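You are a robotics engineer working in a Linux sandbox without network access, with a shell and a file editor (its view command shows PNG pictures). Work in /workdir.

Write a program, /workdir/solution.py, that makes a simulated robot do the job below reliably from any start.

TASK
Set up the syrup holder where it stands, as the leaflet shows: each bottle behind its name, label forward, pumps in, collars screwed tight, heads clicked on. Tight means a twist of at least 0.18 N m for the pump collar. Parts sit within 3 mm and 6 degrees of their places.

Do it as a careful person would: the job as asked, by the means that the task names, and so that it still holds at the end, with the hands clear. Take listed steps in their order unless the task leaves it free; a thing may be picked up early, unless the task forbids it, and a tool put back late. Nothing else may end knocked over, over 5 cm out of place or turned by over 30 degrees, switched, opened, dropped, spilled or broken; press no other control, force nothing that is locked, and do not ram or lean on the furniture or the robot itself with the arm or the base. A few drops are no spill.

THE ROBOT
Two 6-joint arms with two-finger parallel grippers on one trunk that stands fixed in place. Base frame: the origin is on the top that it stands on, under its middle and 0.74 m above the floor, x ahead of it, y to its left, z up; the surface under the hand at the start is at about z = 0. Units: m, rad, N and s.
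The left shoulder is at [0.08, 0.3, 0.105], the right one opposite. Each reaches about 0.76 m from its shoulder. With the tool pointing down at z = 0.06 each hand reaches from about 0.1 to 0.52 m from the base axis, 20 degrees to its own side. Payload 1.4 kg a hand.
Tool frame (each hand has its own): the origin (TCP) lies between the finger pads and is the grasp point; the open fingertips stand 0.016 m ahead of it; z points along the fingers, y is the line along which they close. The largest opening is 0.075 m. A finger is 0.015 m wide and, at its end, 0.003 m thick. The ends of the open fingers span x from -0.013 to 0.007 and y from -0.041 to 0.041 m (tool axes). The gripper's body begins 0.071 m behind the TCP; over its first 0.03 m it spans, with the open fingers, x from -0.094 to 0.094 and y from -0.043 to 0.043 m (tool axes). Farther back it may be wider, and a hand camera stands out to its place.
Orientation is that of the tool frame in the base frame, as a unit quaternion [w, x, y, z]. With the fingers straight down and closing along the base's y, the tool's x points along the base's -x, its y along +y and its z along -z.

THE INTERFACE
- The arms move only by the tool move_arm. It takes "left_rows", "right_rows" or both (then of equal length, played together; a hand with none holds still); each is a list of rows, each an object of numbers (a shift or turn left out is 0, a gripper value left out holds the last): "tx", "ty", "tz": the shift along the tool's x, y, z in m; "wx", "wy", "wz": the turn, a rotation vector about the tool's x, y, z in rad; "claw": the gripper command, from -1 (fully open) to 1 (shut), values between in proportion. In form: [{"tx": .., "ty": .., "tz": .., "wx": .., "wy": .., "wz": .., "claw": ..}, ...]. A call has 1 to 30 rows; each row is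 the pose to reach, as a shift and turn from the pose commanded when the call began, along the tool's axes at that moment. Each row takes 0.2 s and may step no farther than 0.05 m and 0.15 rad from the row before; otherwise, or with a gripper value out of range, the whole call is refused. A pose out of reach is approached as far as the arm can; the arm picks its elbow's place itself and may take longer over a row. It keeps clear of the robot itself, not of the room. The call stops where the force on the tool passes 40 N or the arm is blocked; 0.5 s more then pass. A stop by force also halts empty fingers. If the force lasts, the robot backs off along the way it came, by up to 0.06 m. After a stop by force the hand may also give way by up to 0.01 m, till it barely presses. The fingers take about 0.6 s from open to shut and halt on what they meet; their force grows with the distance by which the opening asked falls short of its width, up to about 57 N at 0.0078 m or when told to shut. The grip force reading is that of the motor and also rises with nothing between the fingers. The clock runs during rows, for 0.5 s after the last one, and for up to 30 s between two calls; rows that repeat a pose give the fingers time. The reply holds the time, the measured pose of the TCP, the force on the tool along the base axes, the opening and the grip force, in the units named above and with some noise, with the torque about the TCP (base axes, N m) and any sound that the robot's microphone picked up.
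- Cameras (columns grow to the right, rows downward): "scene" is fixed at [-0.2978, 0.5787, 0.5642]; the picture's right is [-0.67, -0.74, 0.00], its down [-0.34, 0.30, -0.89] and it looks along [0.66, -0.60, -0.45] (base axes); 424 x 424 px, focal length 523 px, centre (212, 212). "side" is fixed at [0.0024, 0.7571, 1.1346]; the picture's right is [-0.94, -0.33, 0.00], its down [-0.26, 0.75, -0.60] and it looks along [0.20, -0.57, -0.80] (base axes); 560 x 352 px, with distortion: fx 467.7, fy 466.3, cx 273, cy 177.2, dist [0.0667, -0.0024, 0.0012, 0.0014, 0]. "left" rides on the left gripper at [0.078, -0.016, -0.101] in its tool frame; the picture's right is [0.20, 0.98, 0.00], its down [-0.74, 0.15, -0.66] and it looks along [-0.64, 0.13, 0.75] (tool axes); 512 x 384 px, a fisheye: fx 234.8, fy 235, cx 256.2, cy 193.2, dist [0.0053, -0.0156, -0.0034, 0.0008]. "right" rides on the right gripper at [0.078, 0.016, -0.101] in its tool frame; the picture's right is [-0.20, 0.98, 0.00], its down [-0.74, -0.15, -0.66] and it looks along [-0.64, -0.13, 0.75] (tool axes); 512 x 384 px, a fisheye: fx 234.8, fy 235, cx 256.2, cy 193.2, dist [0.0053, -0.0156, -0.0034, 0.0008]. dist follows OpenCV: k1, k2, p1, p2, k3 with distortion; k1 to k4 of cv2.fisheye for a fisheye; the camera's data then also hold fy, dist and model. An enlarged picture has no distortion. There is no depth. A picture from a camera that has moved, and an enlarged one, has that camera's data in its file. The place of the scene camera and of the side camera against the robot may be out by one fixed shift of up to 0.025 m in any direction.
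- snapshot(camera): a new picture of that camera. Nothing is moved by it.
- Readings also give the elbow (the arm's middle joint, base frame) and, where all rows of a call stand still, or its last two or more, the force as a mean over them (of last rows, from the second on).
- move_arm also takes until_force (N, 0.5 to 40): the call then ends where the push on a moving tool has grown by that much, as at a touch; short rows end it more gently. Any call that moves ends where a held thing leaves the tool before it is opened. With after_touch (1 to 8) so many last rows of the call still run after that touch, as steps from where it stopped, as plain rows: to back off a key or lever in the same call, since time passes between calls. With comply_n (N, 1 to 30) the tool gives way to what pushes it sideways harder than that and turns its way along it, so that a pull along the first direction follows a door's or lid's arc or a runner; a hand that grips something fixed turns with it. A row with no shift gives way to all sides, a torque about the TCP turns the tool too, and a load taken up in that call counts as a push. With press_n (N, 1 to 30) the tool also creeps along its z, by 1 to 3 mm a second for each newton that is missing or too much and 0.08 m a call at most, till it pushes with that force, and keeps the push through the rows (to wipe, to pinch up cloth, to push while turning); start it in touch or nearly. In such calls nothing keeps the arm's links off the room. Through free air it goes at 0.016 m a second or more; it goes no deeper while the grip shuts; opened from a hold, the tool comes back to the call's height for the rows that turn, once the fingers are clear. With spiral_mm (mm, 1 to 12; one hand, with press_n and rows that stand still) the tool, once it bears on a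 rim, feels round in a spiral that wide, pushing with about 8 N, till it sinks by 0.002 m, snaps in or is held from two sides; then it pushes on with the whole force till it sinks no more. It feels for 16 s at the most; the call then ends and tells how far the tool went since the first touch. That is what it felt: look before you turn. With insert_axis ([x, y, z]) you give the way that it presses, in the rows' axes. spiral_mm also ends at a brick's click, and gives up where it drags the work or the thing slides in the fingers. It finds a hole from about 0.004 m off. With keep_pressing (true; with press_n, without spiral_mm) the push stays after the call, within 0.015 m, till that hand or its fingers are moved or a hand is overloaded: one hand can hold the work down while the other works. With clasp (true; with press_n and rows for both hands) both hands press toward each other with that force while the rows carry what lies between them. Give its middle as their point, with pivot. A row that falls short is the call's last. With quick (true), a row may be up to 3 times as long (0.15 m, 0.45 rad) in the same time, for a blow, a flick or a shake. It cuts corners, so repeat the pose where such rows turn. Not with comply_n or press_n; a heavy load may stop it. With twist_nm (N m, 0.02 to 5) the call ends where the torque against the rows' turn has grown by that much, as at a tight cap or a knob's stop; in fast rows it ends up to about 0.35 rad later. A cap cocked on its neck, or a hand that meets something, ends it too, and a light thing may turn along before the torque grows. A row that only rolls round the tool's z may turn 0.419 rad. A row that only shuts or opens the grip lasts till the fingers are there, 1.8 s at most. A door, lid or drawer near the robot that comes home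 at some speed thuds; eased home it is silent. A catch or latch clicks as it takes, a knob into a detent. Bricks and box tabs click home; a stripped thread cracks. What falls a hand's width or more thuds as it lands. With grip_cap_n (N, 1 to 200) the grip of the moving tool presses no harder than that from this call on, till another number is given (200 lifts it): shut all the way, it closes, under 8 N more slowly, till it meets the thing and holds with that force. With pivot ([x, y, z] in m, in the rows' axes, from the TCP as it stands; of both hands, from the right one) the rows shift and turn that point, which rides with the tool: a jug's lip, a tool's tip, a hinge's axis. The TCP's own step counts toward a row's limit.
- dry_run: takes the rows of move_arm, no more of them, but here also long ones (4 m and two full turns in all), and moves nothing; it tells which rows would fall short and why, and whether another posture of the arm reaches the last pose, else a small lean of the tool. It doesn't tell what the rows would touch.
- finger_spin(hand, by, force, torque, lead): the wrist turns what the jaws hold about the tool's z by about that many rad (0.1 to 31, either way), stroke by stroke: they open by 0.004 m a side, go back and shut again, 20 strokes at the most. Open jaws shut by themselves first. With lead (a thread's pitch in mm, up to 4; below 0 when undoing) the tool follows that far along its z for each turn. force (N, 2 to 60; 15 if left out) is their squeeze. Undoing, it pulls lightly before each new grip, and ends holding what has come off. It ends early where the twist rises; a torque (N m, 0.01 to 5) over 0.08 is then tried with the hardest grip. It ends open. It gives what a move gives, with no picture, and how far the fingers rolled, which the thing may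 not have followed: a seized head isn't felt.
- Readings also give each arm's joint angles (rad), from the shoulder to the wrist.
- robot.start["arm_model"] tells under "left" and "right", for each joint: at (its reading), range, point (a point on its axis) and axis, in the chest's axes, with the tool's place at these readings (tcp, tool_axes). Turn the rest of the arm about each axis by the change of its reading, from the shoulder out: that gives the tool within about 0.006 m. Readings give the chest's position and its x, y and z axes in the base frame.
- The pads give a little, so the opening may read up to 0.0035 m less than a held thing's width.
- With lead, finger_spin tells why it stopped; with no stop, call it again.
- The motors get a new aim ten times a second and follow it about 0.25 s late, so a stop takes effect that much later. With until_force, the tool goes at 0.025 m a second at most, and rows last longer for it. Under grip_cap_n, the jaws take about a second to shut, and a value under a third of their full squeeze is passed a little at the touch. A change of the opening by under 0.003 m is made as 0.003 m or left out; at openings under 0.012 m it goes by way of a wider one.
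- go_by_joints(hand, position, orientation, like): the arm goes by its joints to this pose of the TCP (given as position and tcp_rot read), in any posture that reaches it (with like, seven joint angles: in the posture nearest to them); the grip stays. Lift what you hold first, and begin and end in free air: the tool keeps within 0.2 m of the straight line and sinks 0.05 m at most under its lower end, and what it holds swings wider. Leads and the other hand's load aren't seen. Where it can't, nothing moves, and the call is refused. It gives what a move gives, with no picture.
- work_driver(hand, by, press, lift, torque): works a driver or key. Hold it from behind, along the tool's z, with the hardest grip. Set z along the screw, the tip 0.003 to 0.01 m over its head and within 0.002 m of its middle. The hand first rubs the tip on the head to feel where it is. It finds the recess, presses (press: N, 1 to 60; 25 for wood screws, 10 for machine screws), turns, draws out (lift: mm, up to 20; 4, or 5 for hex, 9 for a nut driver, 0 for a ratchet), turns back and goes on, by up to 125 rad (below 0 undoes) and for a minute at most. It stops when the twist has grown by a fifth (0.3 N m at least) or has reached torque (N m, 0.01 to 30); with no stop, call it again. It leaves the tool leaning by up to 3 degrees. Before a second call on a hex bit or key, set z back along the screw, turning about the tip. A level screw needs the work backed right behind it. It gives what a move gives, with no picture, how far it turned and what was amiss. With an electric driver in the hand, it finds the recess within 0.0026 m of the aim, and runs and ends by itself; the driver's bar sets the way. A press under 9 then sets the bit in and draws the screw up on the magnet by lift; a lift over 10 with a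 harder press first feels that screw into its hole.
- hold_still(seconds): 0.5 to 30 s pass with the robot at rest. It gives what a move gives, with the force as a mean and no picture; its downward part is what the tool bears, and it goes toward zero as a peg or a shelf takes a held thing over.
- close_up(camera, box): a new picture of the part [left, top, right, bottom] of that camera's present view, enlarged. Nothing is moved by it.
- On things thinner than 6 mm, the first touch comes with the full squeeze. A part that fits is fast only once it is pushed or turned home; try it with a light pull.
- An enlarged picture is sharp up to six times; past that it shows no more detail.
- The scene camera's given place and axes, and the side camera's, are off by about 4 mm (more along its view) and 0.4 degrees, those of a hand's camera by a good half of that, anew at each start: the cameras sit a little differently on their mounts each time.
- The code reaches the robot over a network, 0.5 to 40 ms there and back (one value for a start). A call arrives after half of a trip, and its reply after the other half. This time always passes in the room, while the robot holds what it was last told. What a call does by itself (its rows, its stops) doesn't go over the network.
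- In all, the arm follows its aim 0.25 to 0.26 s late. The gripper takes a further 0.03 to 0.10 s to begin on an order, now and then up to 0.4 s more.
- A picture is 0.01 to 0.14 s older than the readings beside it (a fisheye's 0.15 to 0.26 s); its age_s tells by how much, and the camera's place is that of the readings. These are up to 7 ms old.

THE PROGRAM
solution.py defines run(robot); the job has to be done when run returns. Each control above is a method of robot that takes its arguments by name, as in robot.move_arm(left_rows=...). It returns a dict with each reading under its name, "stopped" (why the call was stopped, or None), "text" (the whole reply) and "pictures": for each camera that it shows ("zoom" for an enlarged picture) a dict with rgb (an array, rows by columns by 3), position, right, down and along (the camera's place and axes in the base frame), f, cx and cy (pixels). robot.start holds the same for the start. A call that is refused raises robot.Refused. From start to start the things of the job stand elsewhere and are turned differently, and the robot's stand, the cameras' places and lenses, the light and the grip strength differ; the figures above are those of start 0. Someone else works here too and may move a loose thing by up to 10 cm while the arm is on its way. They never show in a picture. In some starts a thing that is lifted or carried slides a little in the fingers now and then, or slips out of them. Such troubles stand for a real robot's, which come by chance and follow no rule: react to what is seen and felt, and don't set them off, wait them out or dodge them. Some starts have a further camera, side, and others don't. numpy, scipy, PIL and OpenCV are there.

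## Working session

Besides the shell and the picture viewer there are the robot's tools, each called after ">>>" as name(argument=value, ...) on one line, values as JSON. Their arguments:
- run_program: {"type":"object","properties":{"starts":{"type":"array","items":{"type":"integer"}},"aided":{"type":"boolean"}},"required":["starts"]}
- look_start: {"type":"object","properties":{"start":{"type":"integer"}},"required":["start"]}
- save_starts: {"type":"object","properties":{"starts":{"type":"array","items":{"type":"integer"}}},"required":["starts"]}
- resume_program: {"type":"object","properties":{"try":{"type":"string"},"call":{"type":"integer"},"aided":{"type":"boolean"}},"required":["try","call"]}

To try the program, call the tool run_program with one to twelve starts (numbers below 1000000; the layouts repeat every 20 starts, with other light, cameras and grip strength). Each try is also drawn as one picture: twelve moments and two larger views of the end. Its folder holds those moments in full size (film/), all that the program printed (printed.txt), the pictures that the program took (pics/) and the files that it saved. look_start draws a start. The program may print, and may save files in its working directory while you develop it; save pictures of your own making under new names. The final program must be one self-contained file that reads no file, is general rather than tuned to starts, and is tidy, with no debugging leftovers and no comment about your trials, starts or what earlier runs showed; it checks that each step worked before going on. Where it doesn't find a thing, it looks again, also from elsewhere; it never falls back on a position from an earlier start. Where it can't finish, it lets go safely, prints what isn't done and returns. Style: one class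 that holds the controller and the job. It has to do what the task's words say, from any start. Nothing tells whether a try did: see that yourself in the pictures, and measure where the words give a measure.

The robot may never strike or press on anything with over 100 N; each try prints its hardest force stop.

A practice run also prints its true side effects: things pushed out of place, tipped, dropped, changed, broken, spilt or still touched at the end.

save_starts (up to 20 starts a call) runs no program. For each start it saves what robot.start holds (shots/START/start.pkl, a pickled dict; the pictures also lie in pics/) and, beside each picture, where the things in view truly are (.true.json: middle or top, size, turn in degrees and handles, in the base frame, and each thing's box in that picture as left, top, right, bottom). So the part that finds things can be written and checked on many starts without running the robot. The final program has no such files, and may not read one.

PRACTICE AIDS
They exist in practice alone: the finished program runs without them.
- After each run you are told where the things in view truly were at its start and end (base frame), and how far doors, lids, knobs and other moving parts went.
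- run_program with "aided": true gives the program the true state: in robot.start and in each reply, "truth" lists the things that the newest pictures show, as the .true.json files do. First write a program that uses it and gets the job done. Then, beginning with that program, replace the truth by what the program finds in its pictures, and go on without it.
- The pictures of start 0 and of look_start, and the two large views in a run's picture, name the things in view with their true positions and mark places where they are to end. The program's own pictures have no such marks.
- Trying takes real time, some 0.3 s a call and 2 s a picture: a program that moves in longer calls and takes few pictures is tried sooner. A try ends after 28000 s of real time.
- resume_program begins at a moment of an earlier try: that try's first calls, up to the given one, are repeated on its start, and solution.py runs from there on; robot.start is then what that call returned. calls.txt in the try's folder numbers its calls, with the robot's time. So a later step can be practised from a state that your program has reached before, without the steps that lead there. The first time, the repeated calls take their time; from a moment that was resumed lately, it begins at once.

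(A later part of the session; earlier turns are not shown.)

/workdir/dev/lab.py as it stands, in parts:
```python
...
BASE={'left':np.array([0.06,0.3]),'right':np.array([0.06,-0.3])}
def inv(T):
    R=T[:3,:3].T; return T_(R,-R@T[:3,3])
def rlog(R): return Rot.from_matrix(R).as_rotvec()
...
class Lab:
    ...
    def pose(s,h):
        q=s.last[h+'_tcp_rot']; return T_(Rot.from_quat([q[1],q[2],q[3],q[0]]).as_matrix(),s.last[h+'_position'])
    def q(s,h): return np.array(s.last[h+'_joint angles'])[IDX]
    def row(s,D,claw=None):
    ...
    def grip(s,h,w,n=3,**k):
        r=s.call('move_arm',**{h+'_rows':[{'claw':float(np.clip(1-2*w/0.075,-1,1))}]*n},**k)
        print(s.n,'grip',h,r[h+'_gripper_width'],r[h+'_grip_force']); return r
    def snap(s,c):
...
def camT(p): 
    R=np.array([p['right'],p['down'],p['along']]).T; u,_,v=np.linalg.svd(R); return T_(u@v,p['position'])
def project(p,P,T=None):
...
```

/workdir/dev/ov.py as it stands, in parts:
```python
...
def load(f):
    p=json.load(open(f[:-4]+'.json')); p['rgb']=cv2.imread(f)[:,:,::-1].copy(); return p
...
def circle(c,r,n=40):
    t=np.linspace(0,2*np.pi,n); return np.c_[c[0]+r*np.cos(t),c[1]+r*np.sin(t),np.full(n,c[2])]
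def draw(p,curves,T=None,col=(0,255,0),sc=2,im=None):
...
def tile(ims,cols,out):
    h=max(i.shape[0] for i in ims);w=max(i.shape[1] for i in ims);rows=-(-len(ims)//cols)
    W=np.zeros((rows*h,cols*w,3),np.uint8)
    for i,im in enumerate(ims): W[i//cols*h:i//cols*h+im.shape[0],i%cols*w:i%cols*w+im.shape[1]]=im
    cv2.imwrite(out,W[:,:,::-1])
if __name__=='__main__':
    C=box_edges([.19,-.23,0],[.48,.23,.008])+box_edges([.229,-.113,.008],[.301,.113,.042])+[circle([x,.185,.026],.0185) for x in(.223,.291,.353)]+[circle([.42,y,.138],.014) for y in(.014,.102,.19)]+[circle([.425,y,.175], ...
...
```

View /workdir/pics/m.png

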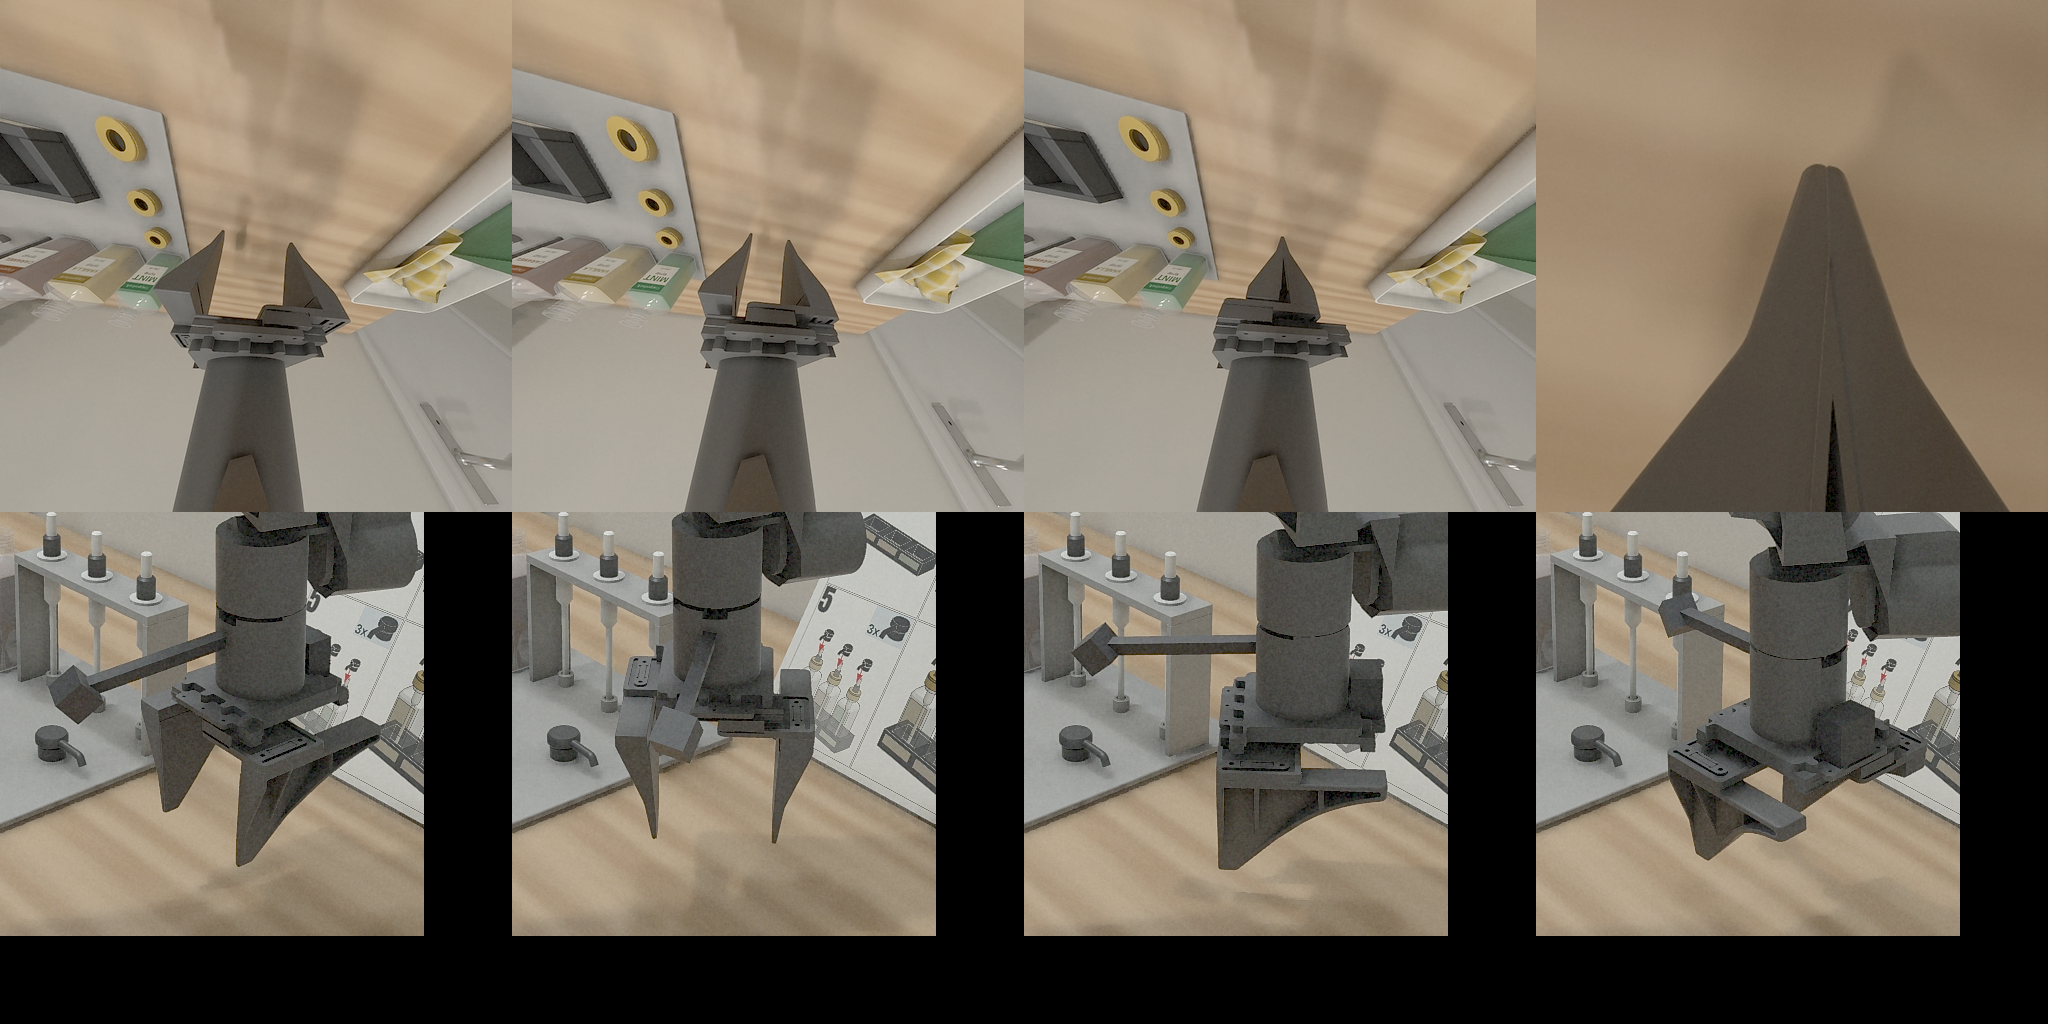

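```bash
cd /workdir/dev; cat > vis.py <<'EOF'
from ov import *
from scipy.spatial import ConvexHull
from scipy.ndimage import map_coordinates, gaussian_filter1d
def xf(T,P): return np.asarray(P)@T[:3,:3].T+T[:3,3]
def hull(V):
    E=ConvexHull(V).equations; return np.unique(np.round(E,7),axis=0)
def boxV(lo,hi): return np.array([[x,y,z] for x in(lo[0],hi[0]) for y in(lo[1],hi[1]) for z in(lo[2],hi[2])],float)
def cylV(r,z0,z1,r1=None,n=12):
    t=np.arange(n)*2*np.pi/n; r1=r if r1 is None else r1
    return np.r_[np.c_[r*np.cos(t),r*np.sin(t),np.full(n,z0)],np.c_[r1*np.cos(t),r1*np.sin(t),np.full(n,z1)]]
def hidden(P,eye,solids,grow=0.0):
    """solids: list of (T, planes)"""
    out=np.zeros(len(P),bool)
    for T,H in solids:
        n=H[:,:3]@T[:3,:3].T; d=H[:,3]-n@T[:3,3]-grow
        a=P@n.T+d; b=eye@n.T+d
        with np.errstate(divide='ignore',invalid='ignore'): t=a/(a-b)
        lo=np.where(a>0,np.where(b>0,2,t),0).max(1); hi=np.where((b>0)&(a<=0),t,1).min(1)
        out|=lo<hi
    return out
FING=[[(0.007,0.016,0.003),(-0.006,0.016,0.003),(0.007,-0.012,0.009),(-0.02,-0.012,0.009)],
      [(0.007,-0.012,0.009),(-0.02,-0.012,0.009),(0.007,-0.058,0.024),(-0.06,-0.04,0.018),(-0.06,-0.058,0.024)],
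      [(0.007,-0.07,0.024),(0.007,-0.058,0.024),(-0.094,-0.07,0.024),(-0.094,-0.052,0.024),(-0.06,-0.04,0.018)]]
def gripperV(w):
    V=[np.array([[x,s*(w/2+k*t),z] for x,z,t in f for k in(0,1)]) for f in FING for s in(1,-1)]
    return V+[boxV([-0.094,-0.05,-0.1],[0.007,0.05,-0.06]),boxV([-0.075,-0.03,-0.25],[-0.012,0.03,-0.1])]
def rays(p,u):
    x=(u[:,0]-p['cx'])/p['f']; y=(u[:,1]-p['cy'])/p.get('fy',p['f'])
    if p.get('model')=='fisheye':
        rd=np.hypot(x,y)+1e-12; th=rd.copy(); k=p['dist']
        for i in range(5): th=rd/(1+k[0]*th**2+k[1]*th**4+k[2]*th**6+k[3]*th**8)
        return np.c_[x/rd*np.sin(th),y/rd*np.sin(th),np.cos(th)]
    d=np.c_[x,y,np.ones(len(x))]; return d/np.linalg.norm(d,axis=1)[:,None]
def feat(p):
    if 'log' not in p:
        p['log']=np.log(p['rgb'].astype(np.float32)+25)
    return p['log']
OFF=0.5
def sample(im,u):
    u=(u-OFF).astype(np.float32)
    return cv2.remap(im,u[...,0],u[...,1],cv2.INTER_LINEAR,borderMode=cv2.BORDER_REPLICATE)
def inview(p,u,m=3):
    H,W=p['rgb'].shape[:2]
    ok=(u[...,0]>m)&(u[...,0]<W-m)&(u[...,1]>m)&(u[...,1]<H-m)
    if p.get('model')=='fisheye': ok&=np.hypot(u[...,0]-W/2,u[...,1]-H/2)<W/2-m-3
    return ok
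DARK=np.array([1,1,1])/3.;WOOD=np.array([1.2,0,-1.2]);YEL=np.array([-.6,-.4,1.])
def seg(a,b,inward,w,step=0.004,trim=0.002):
    a,b=np.array(a,float),np.array(b,float);L=np.linalg.norm(b-a);t=(b-a)/L
    n=max(2,int(L/step)); s=np.linspace(trim,L-trim,n)
    return np.c_[a+s[:,None]*t,np.tile(t,(n,1)),np.tile(inward,(n,1)),np.tile(w,(n,1))]
def box_sil(lo,hi,eye,w,step=0.004):
    lo,hi=np.array(lo,float),np.array(hi,float); out=[]; B=(lo,hi)
    for ax in range(3):
        o=[a for a in range(3) if a!=ax]
        for i in (0,1):
            for j in (0,1):
                f1=(eye[o[0]]-B[i][o[0]])*(2*i-1)>0; f2=(eye[o[1]]-B[j][o[1]])*(2*j-1)>0
                if f1==f2: continue
                a=lo.copy();a[o[0]]=B[i][o[0]];a[o[1]]=B[j][o[1]];b=a.copy();b[ax]=hi[ax]
                inw=np.zeros(3);inw[o[0]]=1-2*i;inw[o[1]]=1-2*j
                out.append(seg(a,b,inw,w,step))
    return np.vstack(out)
def ring(c,r,w,n=32,a0=0,a1=2*np.pi,inw=None):
    t=a0+(np.arange(n)+.5)/n*(a1-a0); R=np.c_[np.cos(t),np.sin(t),0*t]
    return np.c_[np.array(c)+r*R,np.c_[-R[:,1],R[:,0],0*t],-R,np.tile(w,(n,1))]
def cyl_sil(c,r,z0,z1,eye,w,n=16):
    d=eye[:2]-c[:2]; az=np.arctan2(d[1],d[0]); h=np.arccos(min(1,r/np.hypot(*d))); out=[]
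    if h>0.05:
        for s in(1,-1):
            R=np.array([np.cos(az+s*h),np.sin(az+s*h),0]); out.append(seg(np.r_[c[:2],z0]+r*R,np.r_[c[:2],z1]+r*R,-R,w,0.002,0.001))
        out.append(ring([c[0],c[1],z0],r,w,n,az-h,az+h))
    out.append(ring([c[0],c[1],z1],r,w,n,az+h,az-h+2*np.pi))
    return np.vstack(out)
def measure(p,T,E,W,sig=0.8):
    """edges in world; returns for each the offset profile"""
    P,t,inw,w=E[:,:3],E[:,3:6],E[:,6:9],E[:,9:12]
    u=project(p,P,T); tt=project(p,P+t*1e-4,T)-u; tt/=np.linalg.norm(tt,axis=1)[:,None]+1e-12
    n=np.c_[tt[:,1],-tt[:,0]]; n*=-np.sign(((project(p,P+inw*1e-4,T)-u)*n).sum(1))[:,None]
    s=np.arange(-W-3,W+3.01,0.5)
    prof=sum(sample(feat(p),u[:,None]+s[None,:,None]*n[:,None]+k*tt[:,None]) for k in(-1.5,0,1.5))/3
    g=gaussian_filter1d((prof*w[:,None]).sum(2),sig*2,axis=1,order=1,mode='nearest')*2
    return u,n,tt,s,g
def fit_cam(p,T,edges,solids,Ws=(25,15,8,4,3,2),prior=(0.01,0.06),verbose=False):
    T0=T.copy()
    for W in Ws:
        eye=T[:3,3]; E=edges(eye); P=E[:,:3]
        ok=((P-eye)@T[:3,2]>0.02)&inview(p,project(p,P,T))&~hidden(P,eye,solids(T),0.002)
        E=E[ok]; P=E[:,:3]
        if len(E)<10: return T,None
        u,n,tt,s,g=measure(p,T,E,W)
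        sc=g*np.exp(-0.5*(s/W)**2)*(abs(s)<=W); k=np.clip(sc.argmax(1),1,len(s)-2); i=np.arange(len(k))
        a,b,c=g[i,k-1],g[i,k],g[i,k+1]
        off=s[k]+0.5*np.clip(0.5*(a-c)/np.minimum(a-2*b+c,-1e-9),-1,1)
        good=(b>0.02)&(abs(s[k])<W)
        x=u+off[:,None]*n; m=np.cross(rays(p,x),rays(p,x+tt)); m/=np.linalg.norm(m,axis=1)[:,None]
        scale=1/np.abs((rays(p,x+n)*m).sum(1))
        for it in range(6):
            X=P-T[:3,3]; D=np.linalg.norm(X,axis=1); mw=m@T[:3,:3].T*(scale/D)[:,None]
            r=(X*mw).sum(1); J=-np.c_[mw,np.cross(X,mw)]
            c_=max(0.6,W/4); wt=good*np.minimum(b/0.08,1)/(1+(r/c_)**2)**2/c_**2/4
            pr=np.r_[[prior[0]]*3,[prior[1]]*3]**-2.; e0=np.r_[T[:3,3]-T0[:3,3],rlog(T[:3,:3]@T0[:3,:3].T)]
            A=J.T@(J*wt[:,None])+np.diag(pr); d=-np.linalg.solve(A,J.T@(wt*r)+pr*e0)
            T=T_(rv(d[3:])@T[:3,:3],T[:3,3]+d[:3])
    inl=good&(abs(r)<1)
    return T,dict(x=x,u=u,inl=inl,rms=np.sqrt(np.mean(r[inl]**2)),A=A,r=r,E=E)
def ortho(p,T,o,ex,ey,size,res=0.0002):
    gx,gy=np.meshgrid((np.arange(int(size[0]/res))+.5)*res,(np.arange(int(size[1]/res))+.5)*res)
    P=np.array(o)+gx.reshape(-1,1)*np.array(ex)+gy.reshape(-1,1)*np.array(ey)
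    u=project(p,P,T).reshape(*gx.shape,2); return sample(p['rgb'],u)*inview(p,u,0)[...,None].astype(np.uint8)
def runpics(run):
    L=pickle.load(open(run+'/log.pkl','rb')); fs=sorted(glob.glob(run+'/pics/*.png')); fs=[f for f in fs if not f.split('/')[-1].startswith('000')]
    out=[]; L=[l for l in L if l[4]]
    assert len(L)==len(fs),(len(L),len(fs))
    for l,f in zip(L,fs):
        p=load(f); p['cam']=h=l[2]['camera']; p['name']=f.split('/')[-1][:-4]; p['last']=l[3]
        if h in BASE:
            q=l[3][h+'_tcp_rot']; p['tool']=T_(Rot.from_quat([q[1],q[2],q[3],q[0]]).as_matrix(),l[3][h+'_position']); p['w']=l[3][h+'_gripper_width']; p['q']=np.array(l[3][h+'_joint angles'])[IDX]
        out.append(p)
    return out
EOF
cat > t1.py <<'EOF'
from vis import *
ps=runpics('/workdir/runs/005_start2')
I=np.eye(4)
col=[np.array([x,.185]) for x in(.223,.291,.353)]
def edges(eye):
    E=box_sil([.19,-.23,0],[.48,.23,.008],eye,WOOD,0.008); E=E[~hidden(E[:,:3],eye,[(I,HB)])]
    return np.vstack([E,box_sil([.229,-.113,.008],[.301,.113,.042],eye,DARK)]+[cyl_sil(c,.0185,.008,.026,eye,YEL,8) for c in col])
HB=hull(boxV([.229,-.113,.008],[.301,.113,.042]))
bot=[(I,hull(boxV([.394,y-.026,.008],[.446,y+.026,.11]))) for y in(.014,.102,.19)]
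res=[];ims=[];prev=None
for p in ps[18:]:
    G=inv(camT(p))@p['tool']; GH=[hull(v) for v in gripperV(p['w'])]
    sol=lambda T:[(T@G,H) for H in GH]+bot
    if p.get('model'): T,i=fit_cam(p,camT(p),edges,sol,(30,25,20,15,8,4,3,2)); prev=T
    else: T,i=fit_cam(p,prev,edges,sol,(6,4,3,2))
    X=T@G
    print(p['name'],i['inl'].sum(),len(i['inl']),round(i['rms'],2),np.round((X[:3,3]-p['tool'][:3,3])*1e3,1),np.round(np.degrees(rlog(X[:3,:3]@p['tool'][:3,:3].T)),2),np.round(np.sqrt(np.diag(np.linalg.inv(i['A'])))[:3]*1e3,2))
    p['T']=T;p['info']=i;p['X']=X;p.pop('log')
    im=draw(p,[xf(X,v[list(s)+[s[0]]]) for v in gripperV(p['w']) for s in ConvexHull(v).simplices],T,(0,100,255),sc=1)
    for x,k in zip(i['x'],i['inl']): cv2.circle(im,tuple(np.int32(x)),1,(0,255,0) if k else(255,0,0),-1)
    ims.append(im)
pickle.dump(ps[18:],open('cal5.pkl','wb'))
tile([ims[i] for i in (0,1,2,3,52,53,54,55)],4,'/workdir/pics/m.png')
EOF
time python3 t1.py | awk 'NR<30 || (NR>52 && NR<80)'
```

```text
055_left 341 384 0.33 [ 6.1  7.5 -2.2] [ 0.91  1.36 -0.26] [0.62 0.62 0.31]
056_zoom 265 316 0.28 [ 5.7  6.5 -2.9] [ 1.05  1.44 -0.26] [0.47 0.45 0.26]
058_left 228 253 0.28 [ 0.4  3.9 -4.4] [ 0.78  1.81 -1.76] [1.16 1.21 0.8 ]
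059_zoom 257 288 0.27 [ 1.4  4.3 -3.9] [ 0.67  1.96 -1.29] [0.65 0.82 0.37]
062_left 294 352 0.4 [-0.8  3.6 -2.1] [0.79 1.66 0.04] [1.38 1.06 1.66]
063_zoom 290 352 0.38 [-1.2  3.7 -2.6] [ 0.87  1.7  -0.25] [1.17 0.81 1.31]
065_left 269 360 0.38 [ 0.6  8.3 -6.8] [ 2.8   0.93 -0.78] [0.82 1.14 0.88]
066_zoom 226 232 0.2 [ 0.3 10.3 -1.1] [ 3.07  1.63 -0.62] [0.88 1.45 1.07]
068_left 320 357 0.37 [-1.4 -3.2 -0.9] [ 0.34  1.56 -1.49] [1.24 1.14 1.23]
069_zoom 305 367 0.37 [-0.3 -1.   0.2] [ 0.1   1.9  -1.29] [1.07 1.21 0.93]
072_left 288 337 0.38 [ 2.5  7.8 -1.2] [1.04 1.66 0.07] [0.69 0.62 0.43]
073_zoom 255 317 0.32 [ 2.5  6.4 -2.7] [ 1.25  1.76 -0.17] [0.58 0.43 0.33]
075_left 247 274 0.31 [ 1.   4.4 -4.6] [ 2.54  1.56 -0.1 ] [1.03 1.18 1.13]
076_zoom 255 292 0.31 [ 0.1  4.5 -4. ] [ 2.47  1.37 -0.38] [0.84 0.73 0.88]
078_left 280 318 0.29 [ 1.5  3.6 -4.3] [ 1.74  1.48 -0.96] [0.78 0.87 0.58]
079_zoom 265 306 0.29 [ 1.1  3.8 -4.9] [ 1.74  1.52 -1.01] [0.63 0.65 0.48]
081_left 218 245 0.25 [ 3.3  6.9 -1.4] [1.86 1.49 0.23] [0.72 0.86 0.52]
082_zoom 216 232 0.3 [ 2.4  5.8 -2.6] [2.11 1.5  0.03] [0.61 0.66 0.46]
085_left 256 319 0.36 [-2.  -0.9 -2. ] [ 1.55  1.78 -1.87] [0.88 0.76 1.  ]
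086_zoom 234 313 0.36 [-0.9  1.6 -2.2] [ 0.85  2.2  -1.74] [0.73 0.63 0.63]
088_left 299 325 0.36 [ 2.7  6.  -5.6] [ 1.18  1.28 -0.21] [1.08 1.17 1.04]
089_zoom 302 363 0.47 [ 0.4  4.  -4.8] [ 1.24  1.14 -0.28] [0.74 0.62 0.8 ]
091_left 236 267 0.29 [-2.9  5.  -2.9] [ 1.16  1.65 -1.09] [0.76 0.86 0.73]
092_zoom 248 292 0.27 [-2.3  4.1 -3.9] [ 1.48  1.67 -0.97] [0.57 0.5  0.52]
095_left 194 208 0.26 [-0.4  3.3 -4.4] [-0.24  1.32 -1.63] [1.34 2.39 0.75]
096_zoom 182 206 0.28 [-0.   2.6 -4.2] [-0.18  1.44 -1.34] [1.03 1.55 0.51]
098_left 258 286 0.27 [ 3.4  8.2 -6. ] [ 1.1   1.41 -0.15] [1.1  1.21 0.63]
099_zoom 169 184 0.14 [ 3.8  7.  -5.4] [ 1.13  1.56 -0.47] [0.72 0.87 0.44]
102_left 142 175 0.23 [ 1.1  5.8 -6.2] [ 2.21  1.65 -0.4 ] [0.98 1.54 1.21]
144_right 200 264 0.31 [-5.5  1.   3.2] [ 2.09 -0.26 -3.96] [0.83 0.98 0.54]
145_zoom 226 288 0.33 [-5.1  1.3  2.6] [ 1.91 -0.25 -4.05] [0.59 0.68 0.33]
147_right 349 410 0.45 [-6.7  4.4  3.5] [ 2.56  0.18 -4.34] [1.   1.27 1.02]
148_zoom 262 371 0.33 [-7.6  5.4  3. ] [ 2.01  0.2  -4.16] [0.91 1.25 1.4 ]
151_right 127 246 0.41 [1.4 3.2 2.7] [ 1.91  2.85 -1.52] [1.32 1.37 2.06]
152_zoom 177 248 0.4 [-8.4  3.6  3.5] [ 1.85  1.33 -3.18] [0.84 0.91 0.67]
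154_right 161 186 0.29 [-2.6  2.4  3.4] [ 1.35 -1.76 -3.99] [0.77 1.43 0.85]
155_zoom 115 164 0.29 [-1.7  4.8  4.7] [ 0.57 -1.35 -3.99] [0.87 1.33 0.64]
158_right 257 328 0.42 [-6.6  3.2  2.3] [ 1.36  0.08 -4.86] [0.66 0.89 0.93]
159_zoom 225 316 0.4 [-7.1  2.9  1.4] [ 1.36 -0.2  -4.74] [0.83 0.59 0.7 ]
161_right 202 286 0.4 [-7.1 -2.4  3.4] [ 3.47 -1.18 -2.83] [0.75 1.06 1.22]
162_zoom 186 330 0.3 [-6.5 -1.2  3.4] [ 3.06 -1.08 -2.62] [0.51 1.22 1.12]
165_right 236 293 0.33 [-3.2  1.3  0.5] [ 1.74 -0.67 -4.45] [0.74 0.83 0.64]
166_zoom 215 272 0.35 [-3.5  1.1 -0. ] [ 1.63 -0.65 -4.37] [0.62 0.62 0.61]
168_right 193 291 0.36 [-4.9  1.7  3. ] [ 2.6   0.53 -3.94] [0.71 1.76 1.18]
169_zoom 210 319 0.39 [-4.5  1.4  3.2] [ 2.62  0.43 -3.72] [0.5  0.61 0.58]
171_right 278 337 0.38 [-4.1  3.2  2.7] [ 1.66 -0.58 -3.68] [1.15 1.25 0.67]
172_zoom 326 380 0.4 [-4.2  3.2  2.2] [ 1.67 -0.39 -3.85] [0.89 0.78 0.42]
175_right 283 338 0.36 [-5.   2.7  4.5] [ 2.31  0.82 -3.7 ] [1.01 1.27 1.07]
176_zoom 300 349 0.45 [-5.6  5.9  5.3] [ 1.66  0.85 -3.91] [0.88 1.06 0.98]
178_right 229 316 0.32 [-4.5 -0.   2.2] [ 2.35 -1.8  -3.62] [0.76 0.95 0.98]
179_zoom 134 189 0.25 [-3.6  3.1  5.3] [ 1.41 -1.06 -3.95] [0.69 1.21 0.79]
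181_right 257 337 0.36 [-4.2  1.7  0.5] [ 1.81 -0.64 -5.12] [0.66 0.73 0.74]
182_zoom 221 313 0.34 [-4.   1.8 -0.2] [ 1.8  -0.76 -4.86] [0.54 0.73 0.55]
185_right 143 169 0.27 [-2.5  1.8  1.9] [ 1.45 -1.54 -3.54] [0.8  1.72 0.83]
186_zoom 149 177 0.22 [-2.7  1.   1.7] [ 1.66 -1.52 -3.78] [0.61 0.99 0.42]
188_right 132 144 0.38 [-4.8  3.   6.3] [ 1.56 -0.76 -2.67] [1.26 1.85 1.02]
real	0m16.139s
user	0m12.885s
sys	0m3.304s
```

View /workdir/pics/m.png

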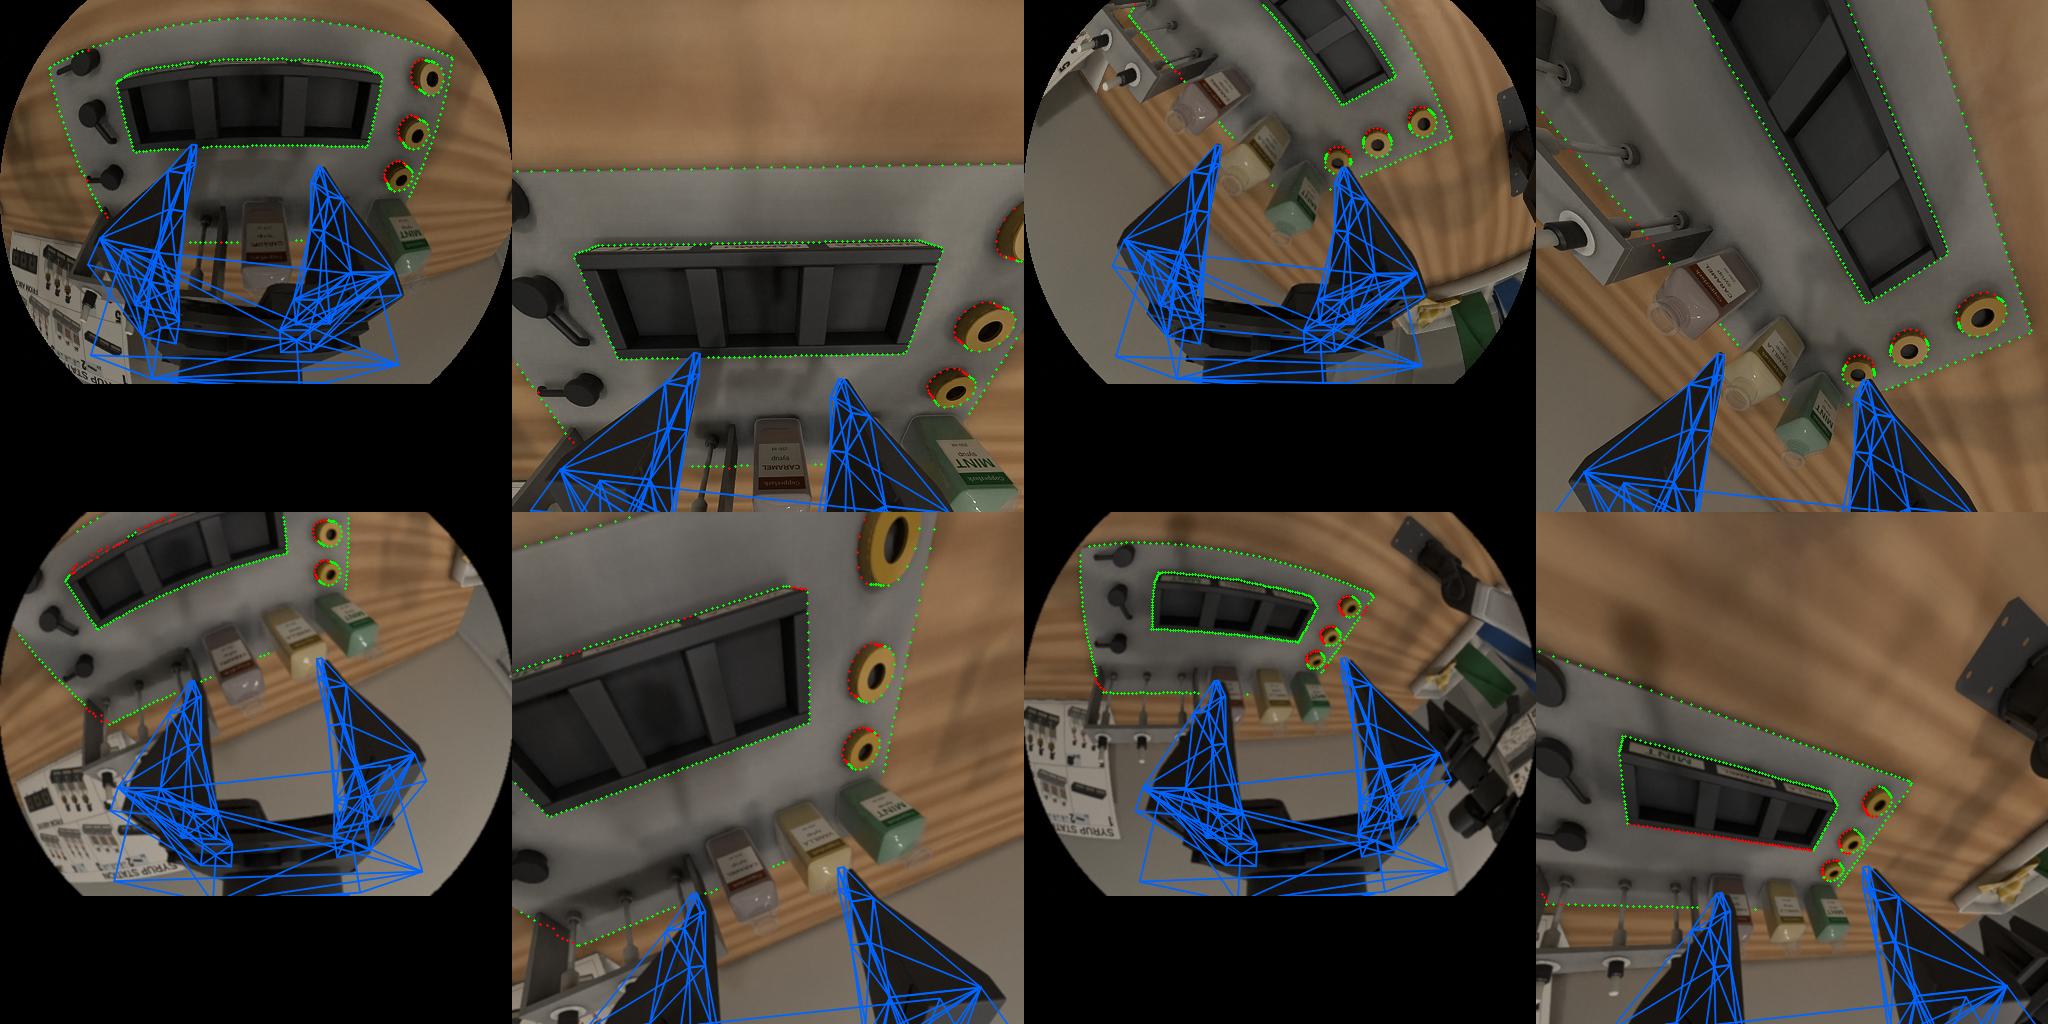

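```bash
cd /workdir/dev; cat > t2.py <<'EOF'
from vis import *
ps=pickle.load(open('cal5.pkl','rb'))
def stack(o,ex,ey,size,res,sel,gain=1,gam=1):
    S=[]
    for p in ps:
        if p.get('model') or not sel(p): continue
        im=ortho(p,p['T'],o,ex,ey,size,res).astype(np.float32)
        gx,gy=np.meshgrid(np.linspace(0,size[0],im.shape[1]//8),np.linspace(0,size[1],im.shape[0]//8))
        P=np.array(o)+gx.reshape(-1,1)*np.array(ex)+gy.reshape(-1,1)*np.array(ey)
        h=hidden(P,p['T'][:3,3],[(p['X'],hull(v)) for v in gripperV(p['w'])],0.003).reshape(gx.shape)
        h=cv2.resize(h.astype(np.uint8),im.shape[1::-1])>0
        im[(im.sum(2)==0)|h]=np.nan; S.append(im)
    m=np.nan_to_num(np.nanmedian(S,0)); m=np.clip(255*(m*gain/255)**gam,0,255).astype(np.uint8).copy()
    for k in np.arange(0,size[0]+1e-9,0.01):
        x=int(round(k/res)); cv2.line(m,(x,0),(x,8),(255,255,0)); cv2.putText(m,'%d'%round(1000*(np.dot(o,np.abs(ex))+k*sum(ex))),(x-10,20),0,0.33,(255,255,0))
    for k in np.arange(0,size[1]+1e-9,0.01):
        x=int(round(k/res)); cv2.line(m,(0,x),(8,x),(255,255,0)); cv2.putText(m,'%d'%round(1000*(np.dot(o,np.abs(ey))+k*sum(ey))),(10,x+4),0,0.33,(255,255,0))
    return m
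if __name__=='__main__':
    import warnings; warnings.simplefilter('ignore')
    a=stack([.31,.12,.042],[0,-1,0],[-1,0,0],(.24,.09),0.0002,lambda p:p['cam']=='left',3)
    b=stack([.229,.12,.05],[0,-1,0],[0,0,-1],(.24,.05),0.0002,lambda p:p['T'][0,3]<0.17,1.5)
    c=stack([.394,.23,.15],[0,-1,0],[0,0,-1],(.26,.15),0.0002,lambda p:True,1.5)
    W=np.zeros((1460,1300,3),np.uint8);W[:a.shape[0],:a.shape[1]]=a;W[455:455+b.shape[0],:b.shape[1]]=b;W[710:710+c.shape[0],:c.shape[1]]=c
    cv2.imwrite('/workdir/pics/m.png',W[:,:,::-1])
EOF
time python3 t2.py
```

```text
bash:  1267 Killed                     python3 t2.py

real	0m52.040s
user	0m31.682s
sys	0m31.768s
```

View /workdir/pics/m.png

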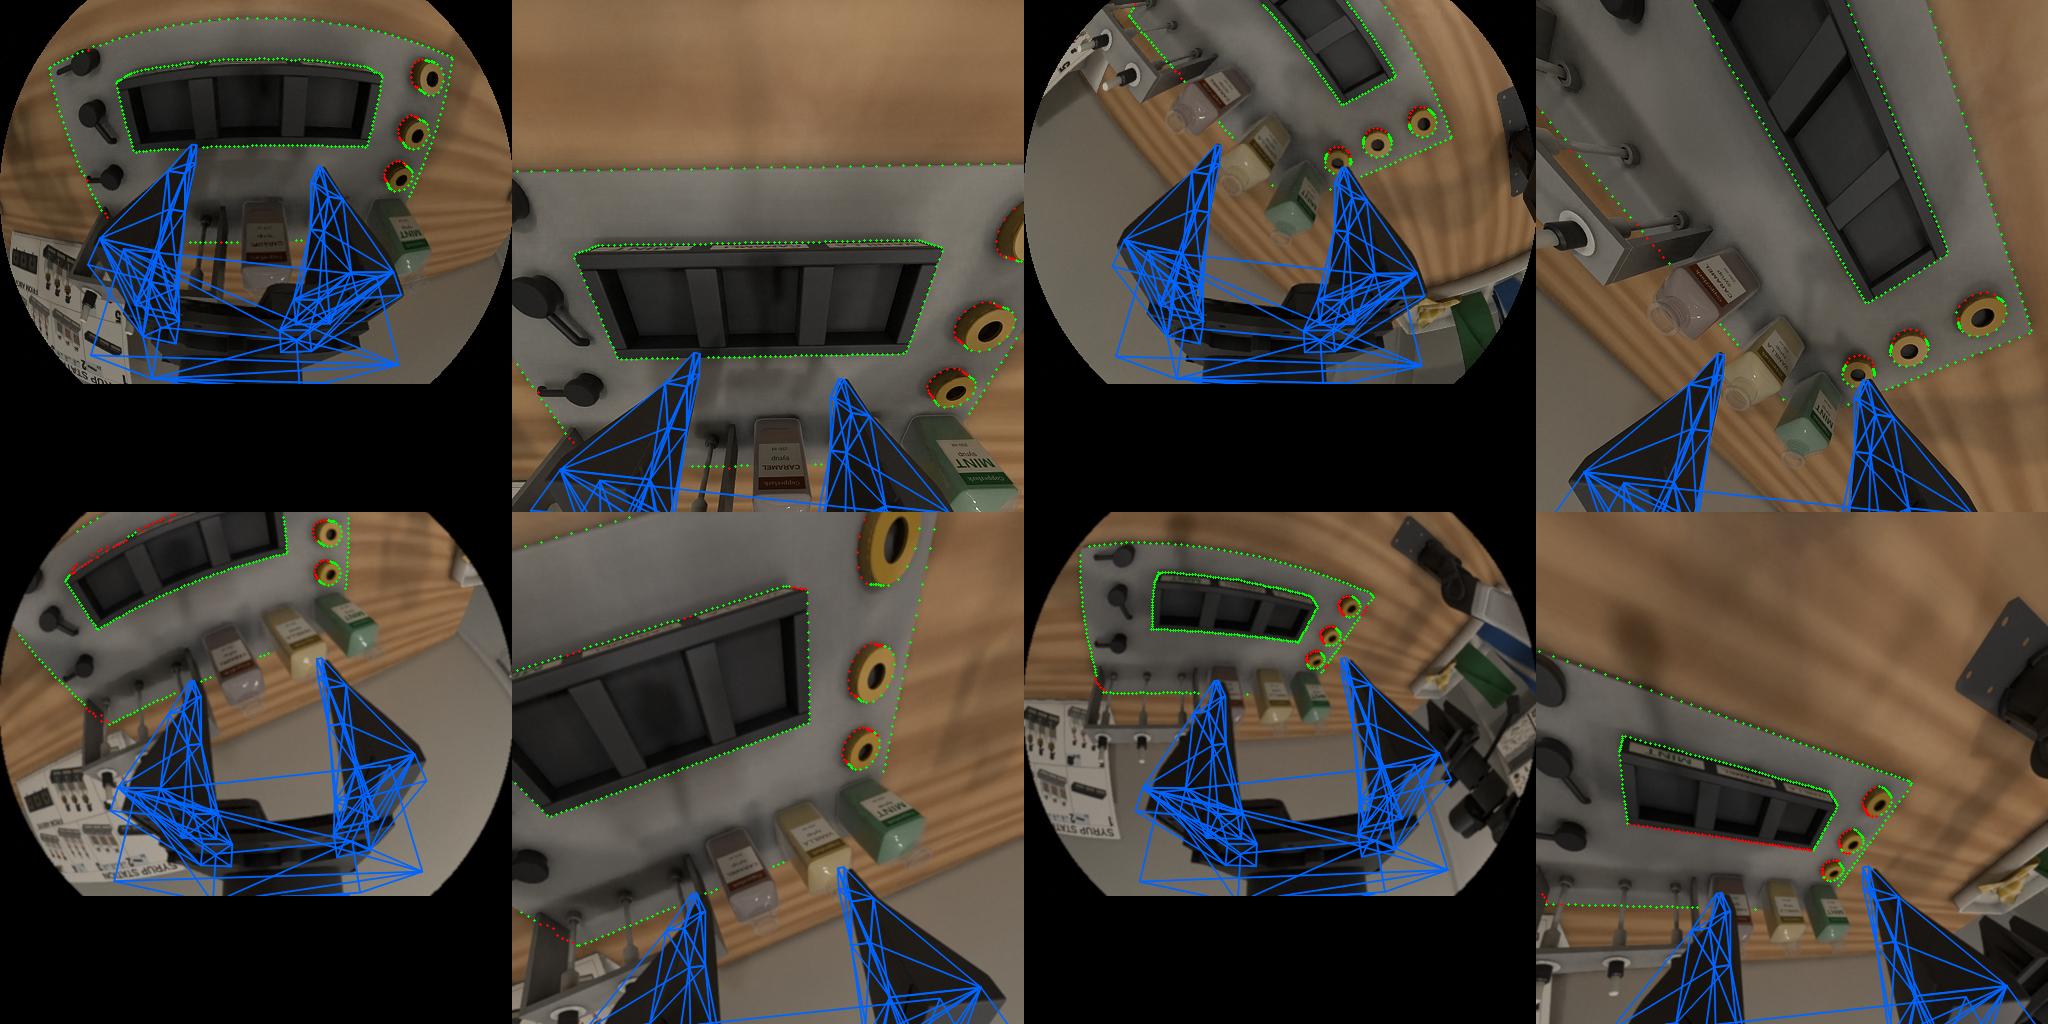

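```bash
cd /workdir/dev; python3 - <<'EOF'
s=open('t2.py').read()
s=s.replace("S=[]","S=0;N=0").replace("im[(im.sum(2)==0)|h]=np.nan; S.append(im)","ok=~((im.sum(2)==0)|h)[...,None]; S=S+im*ok; N=N+ok*1.").replace("m=np.nan_to_num(np.nanmedian(S,0));","m=S/np.maximum(N,1);")
open('t2.py','w').write(s)
EOF
time python3 t2.py
```

```text
real	0m20.692s
user	0m26.259s
sys	0m5.919s
```

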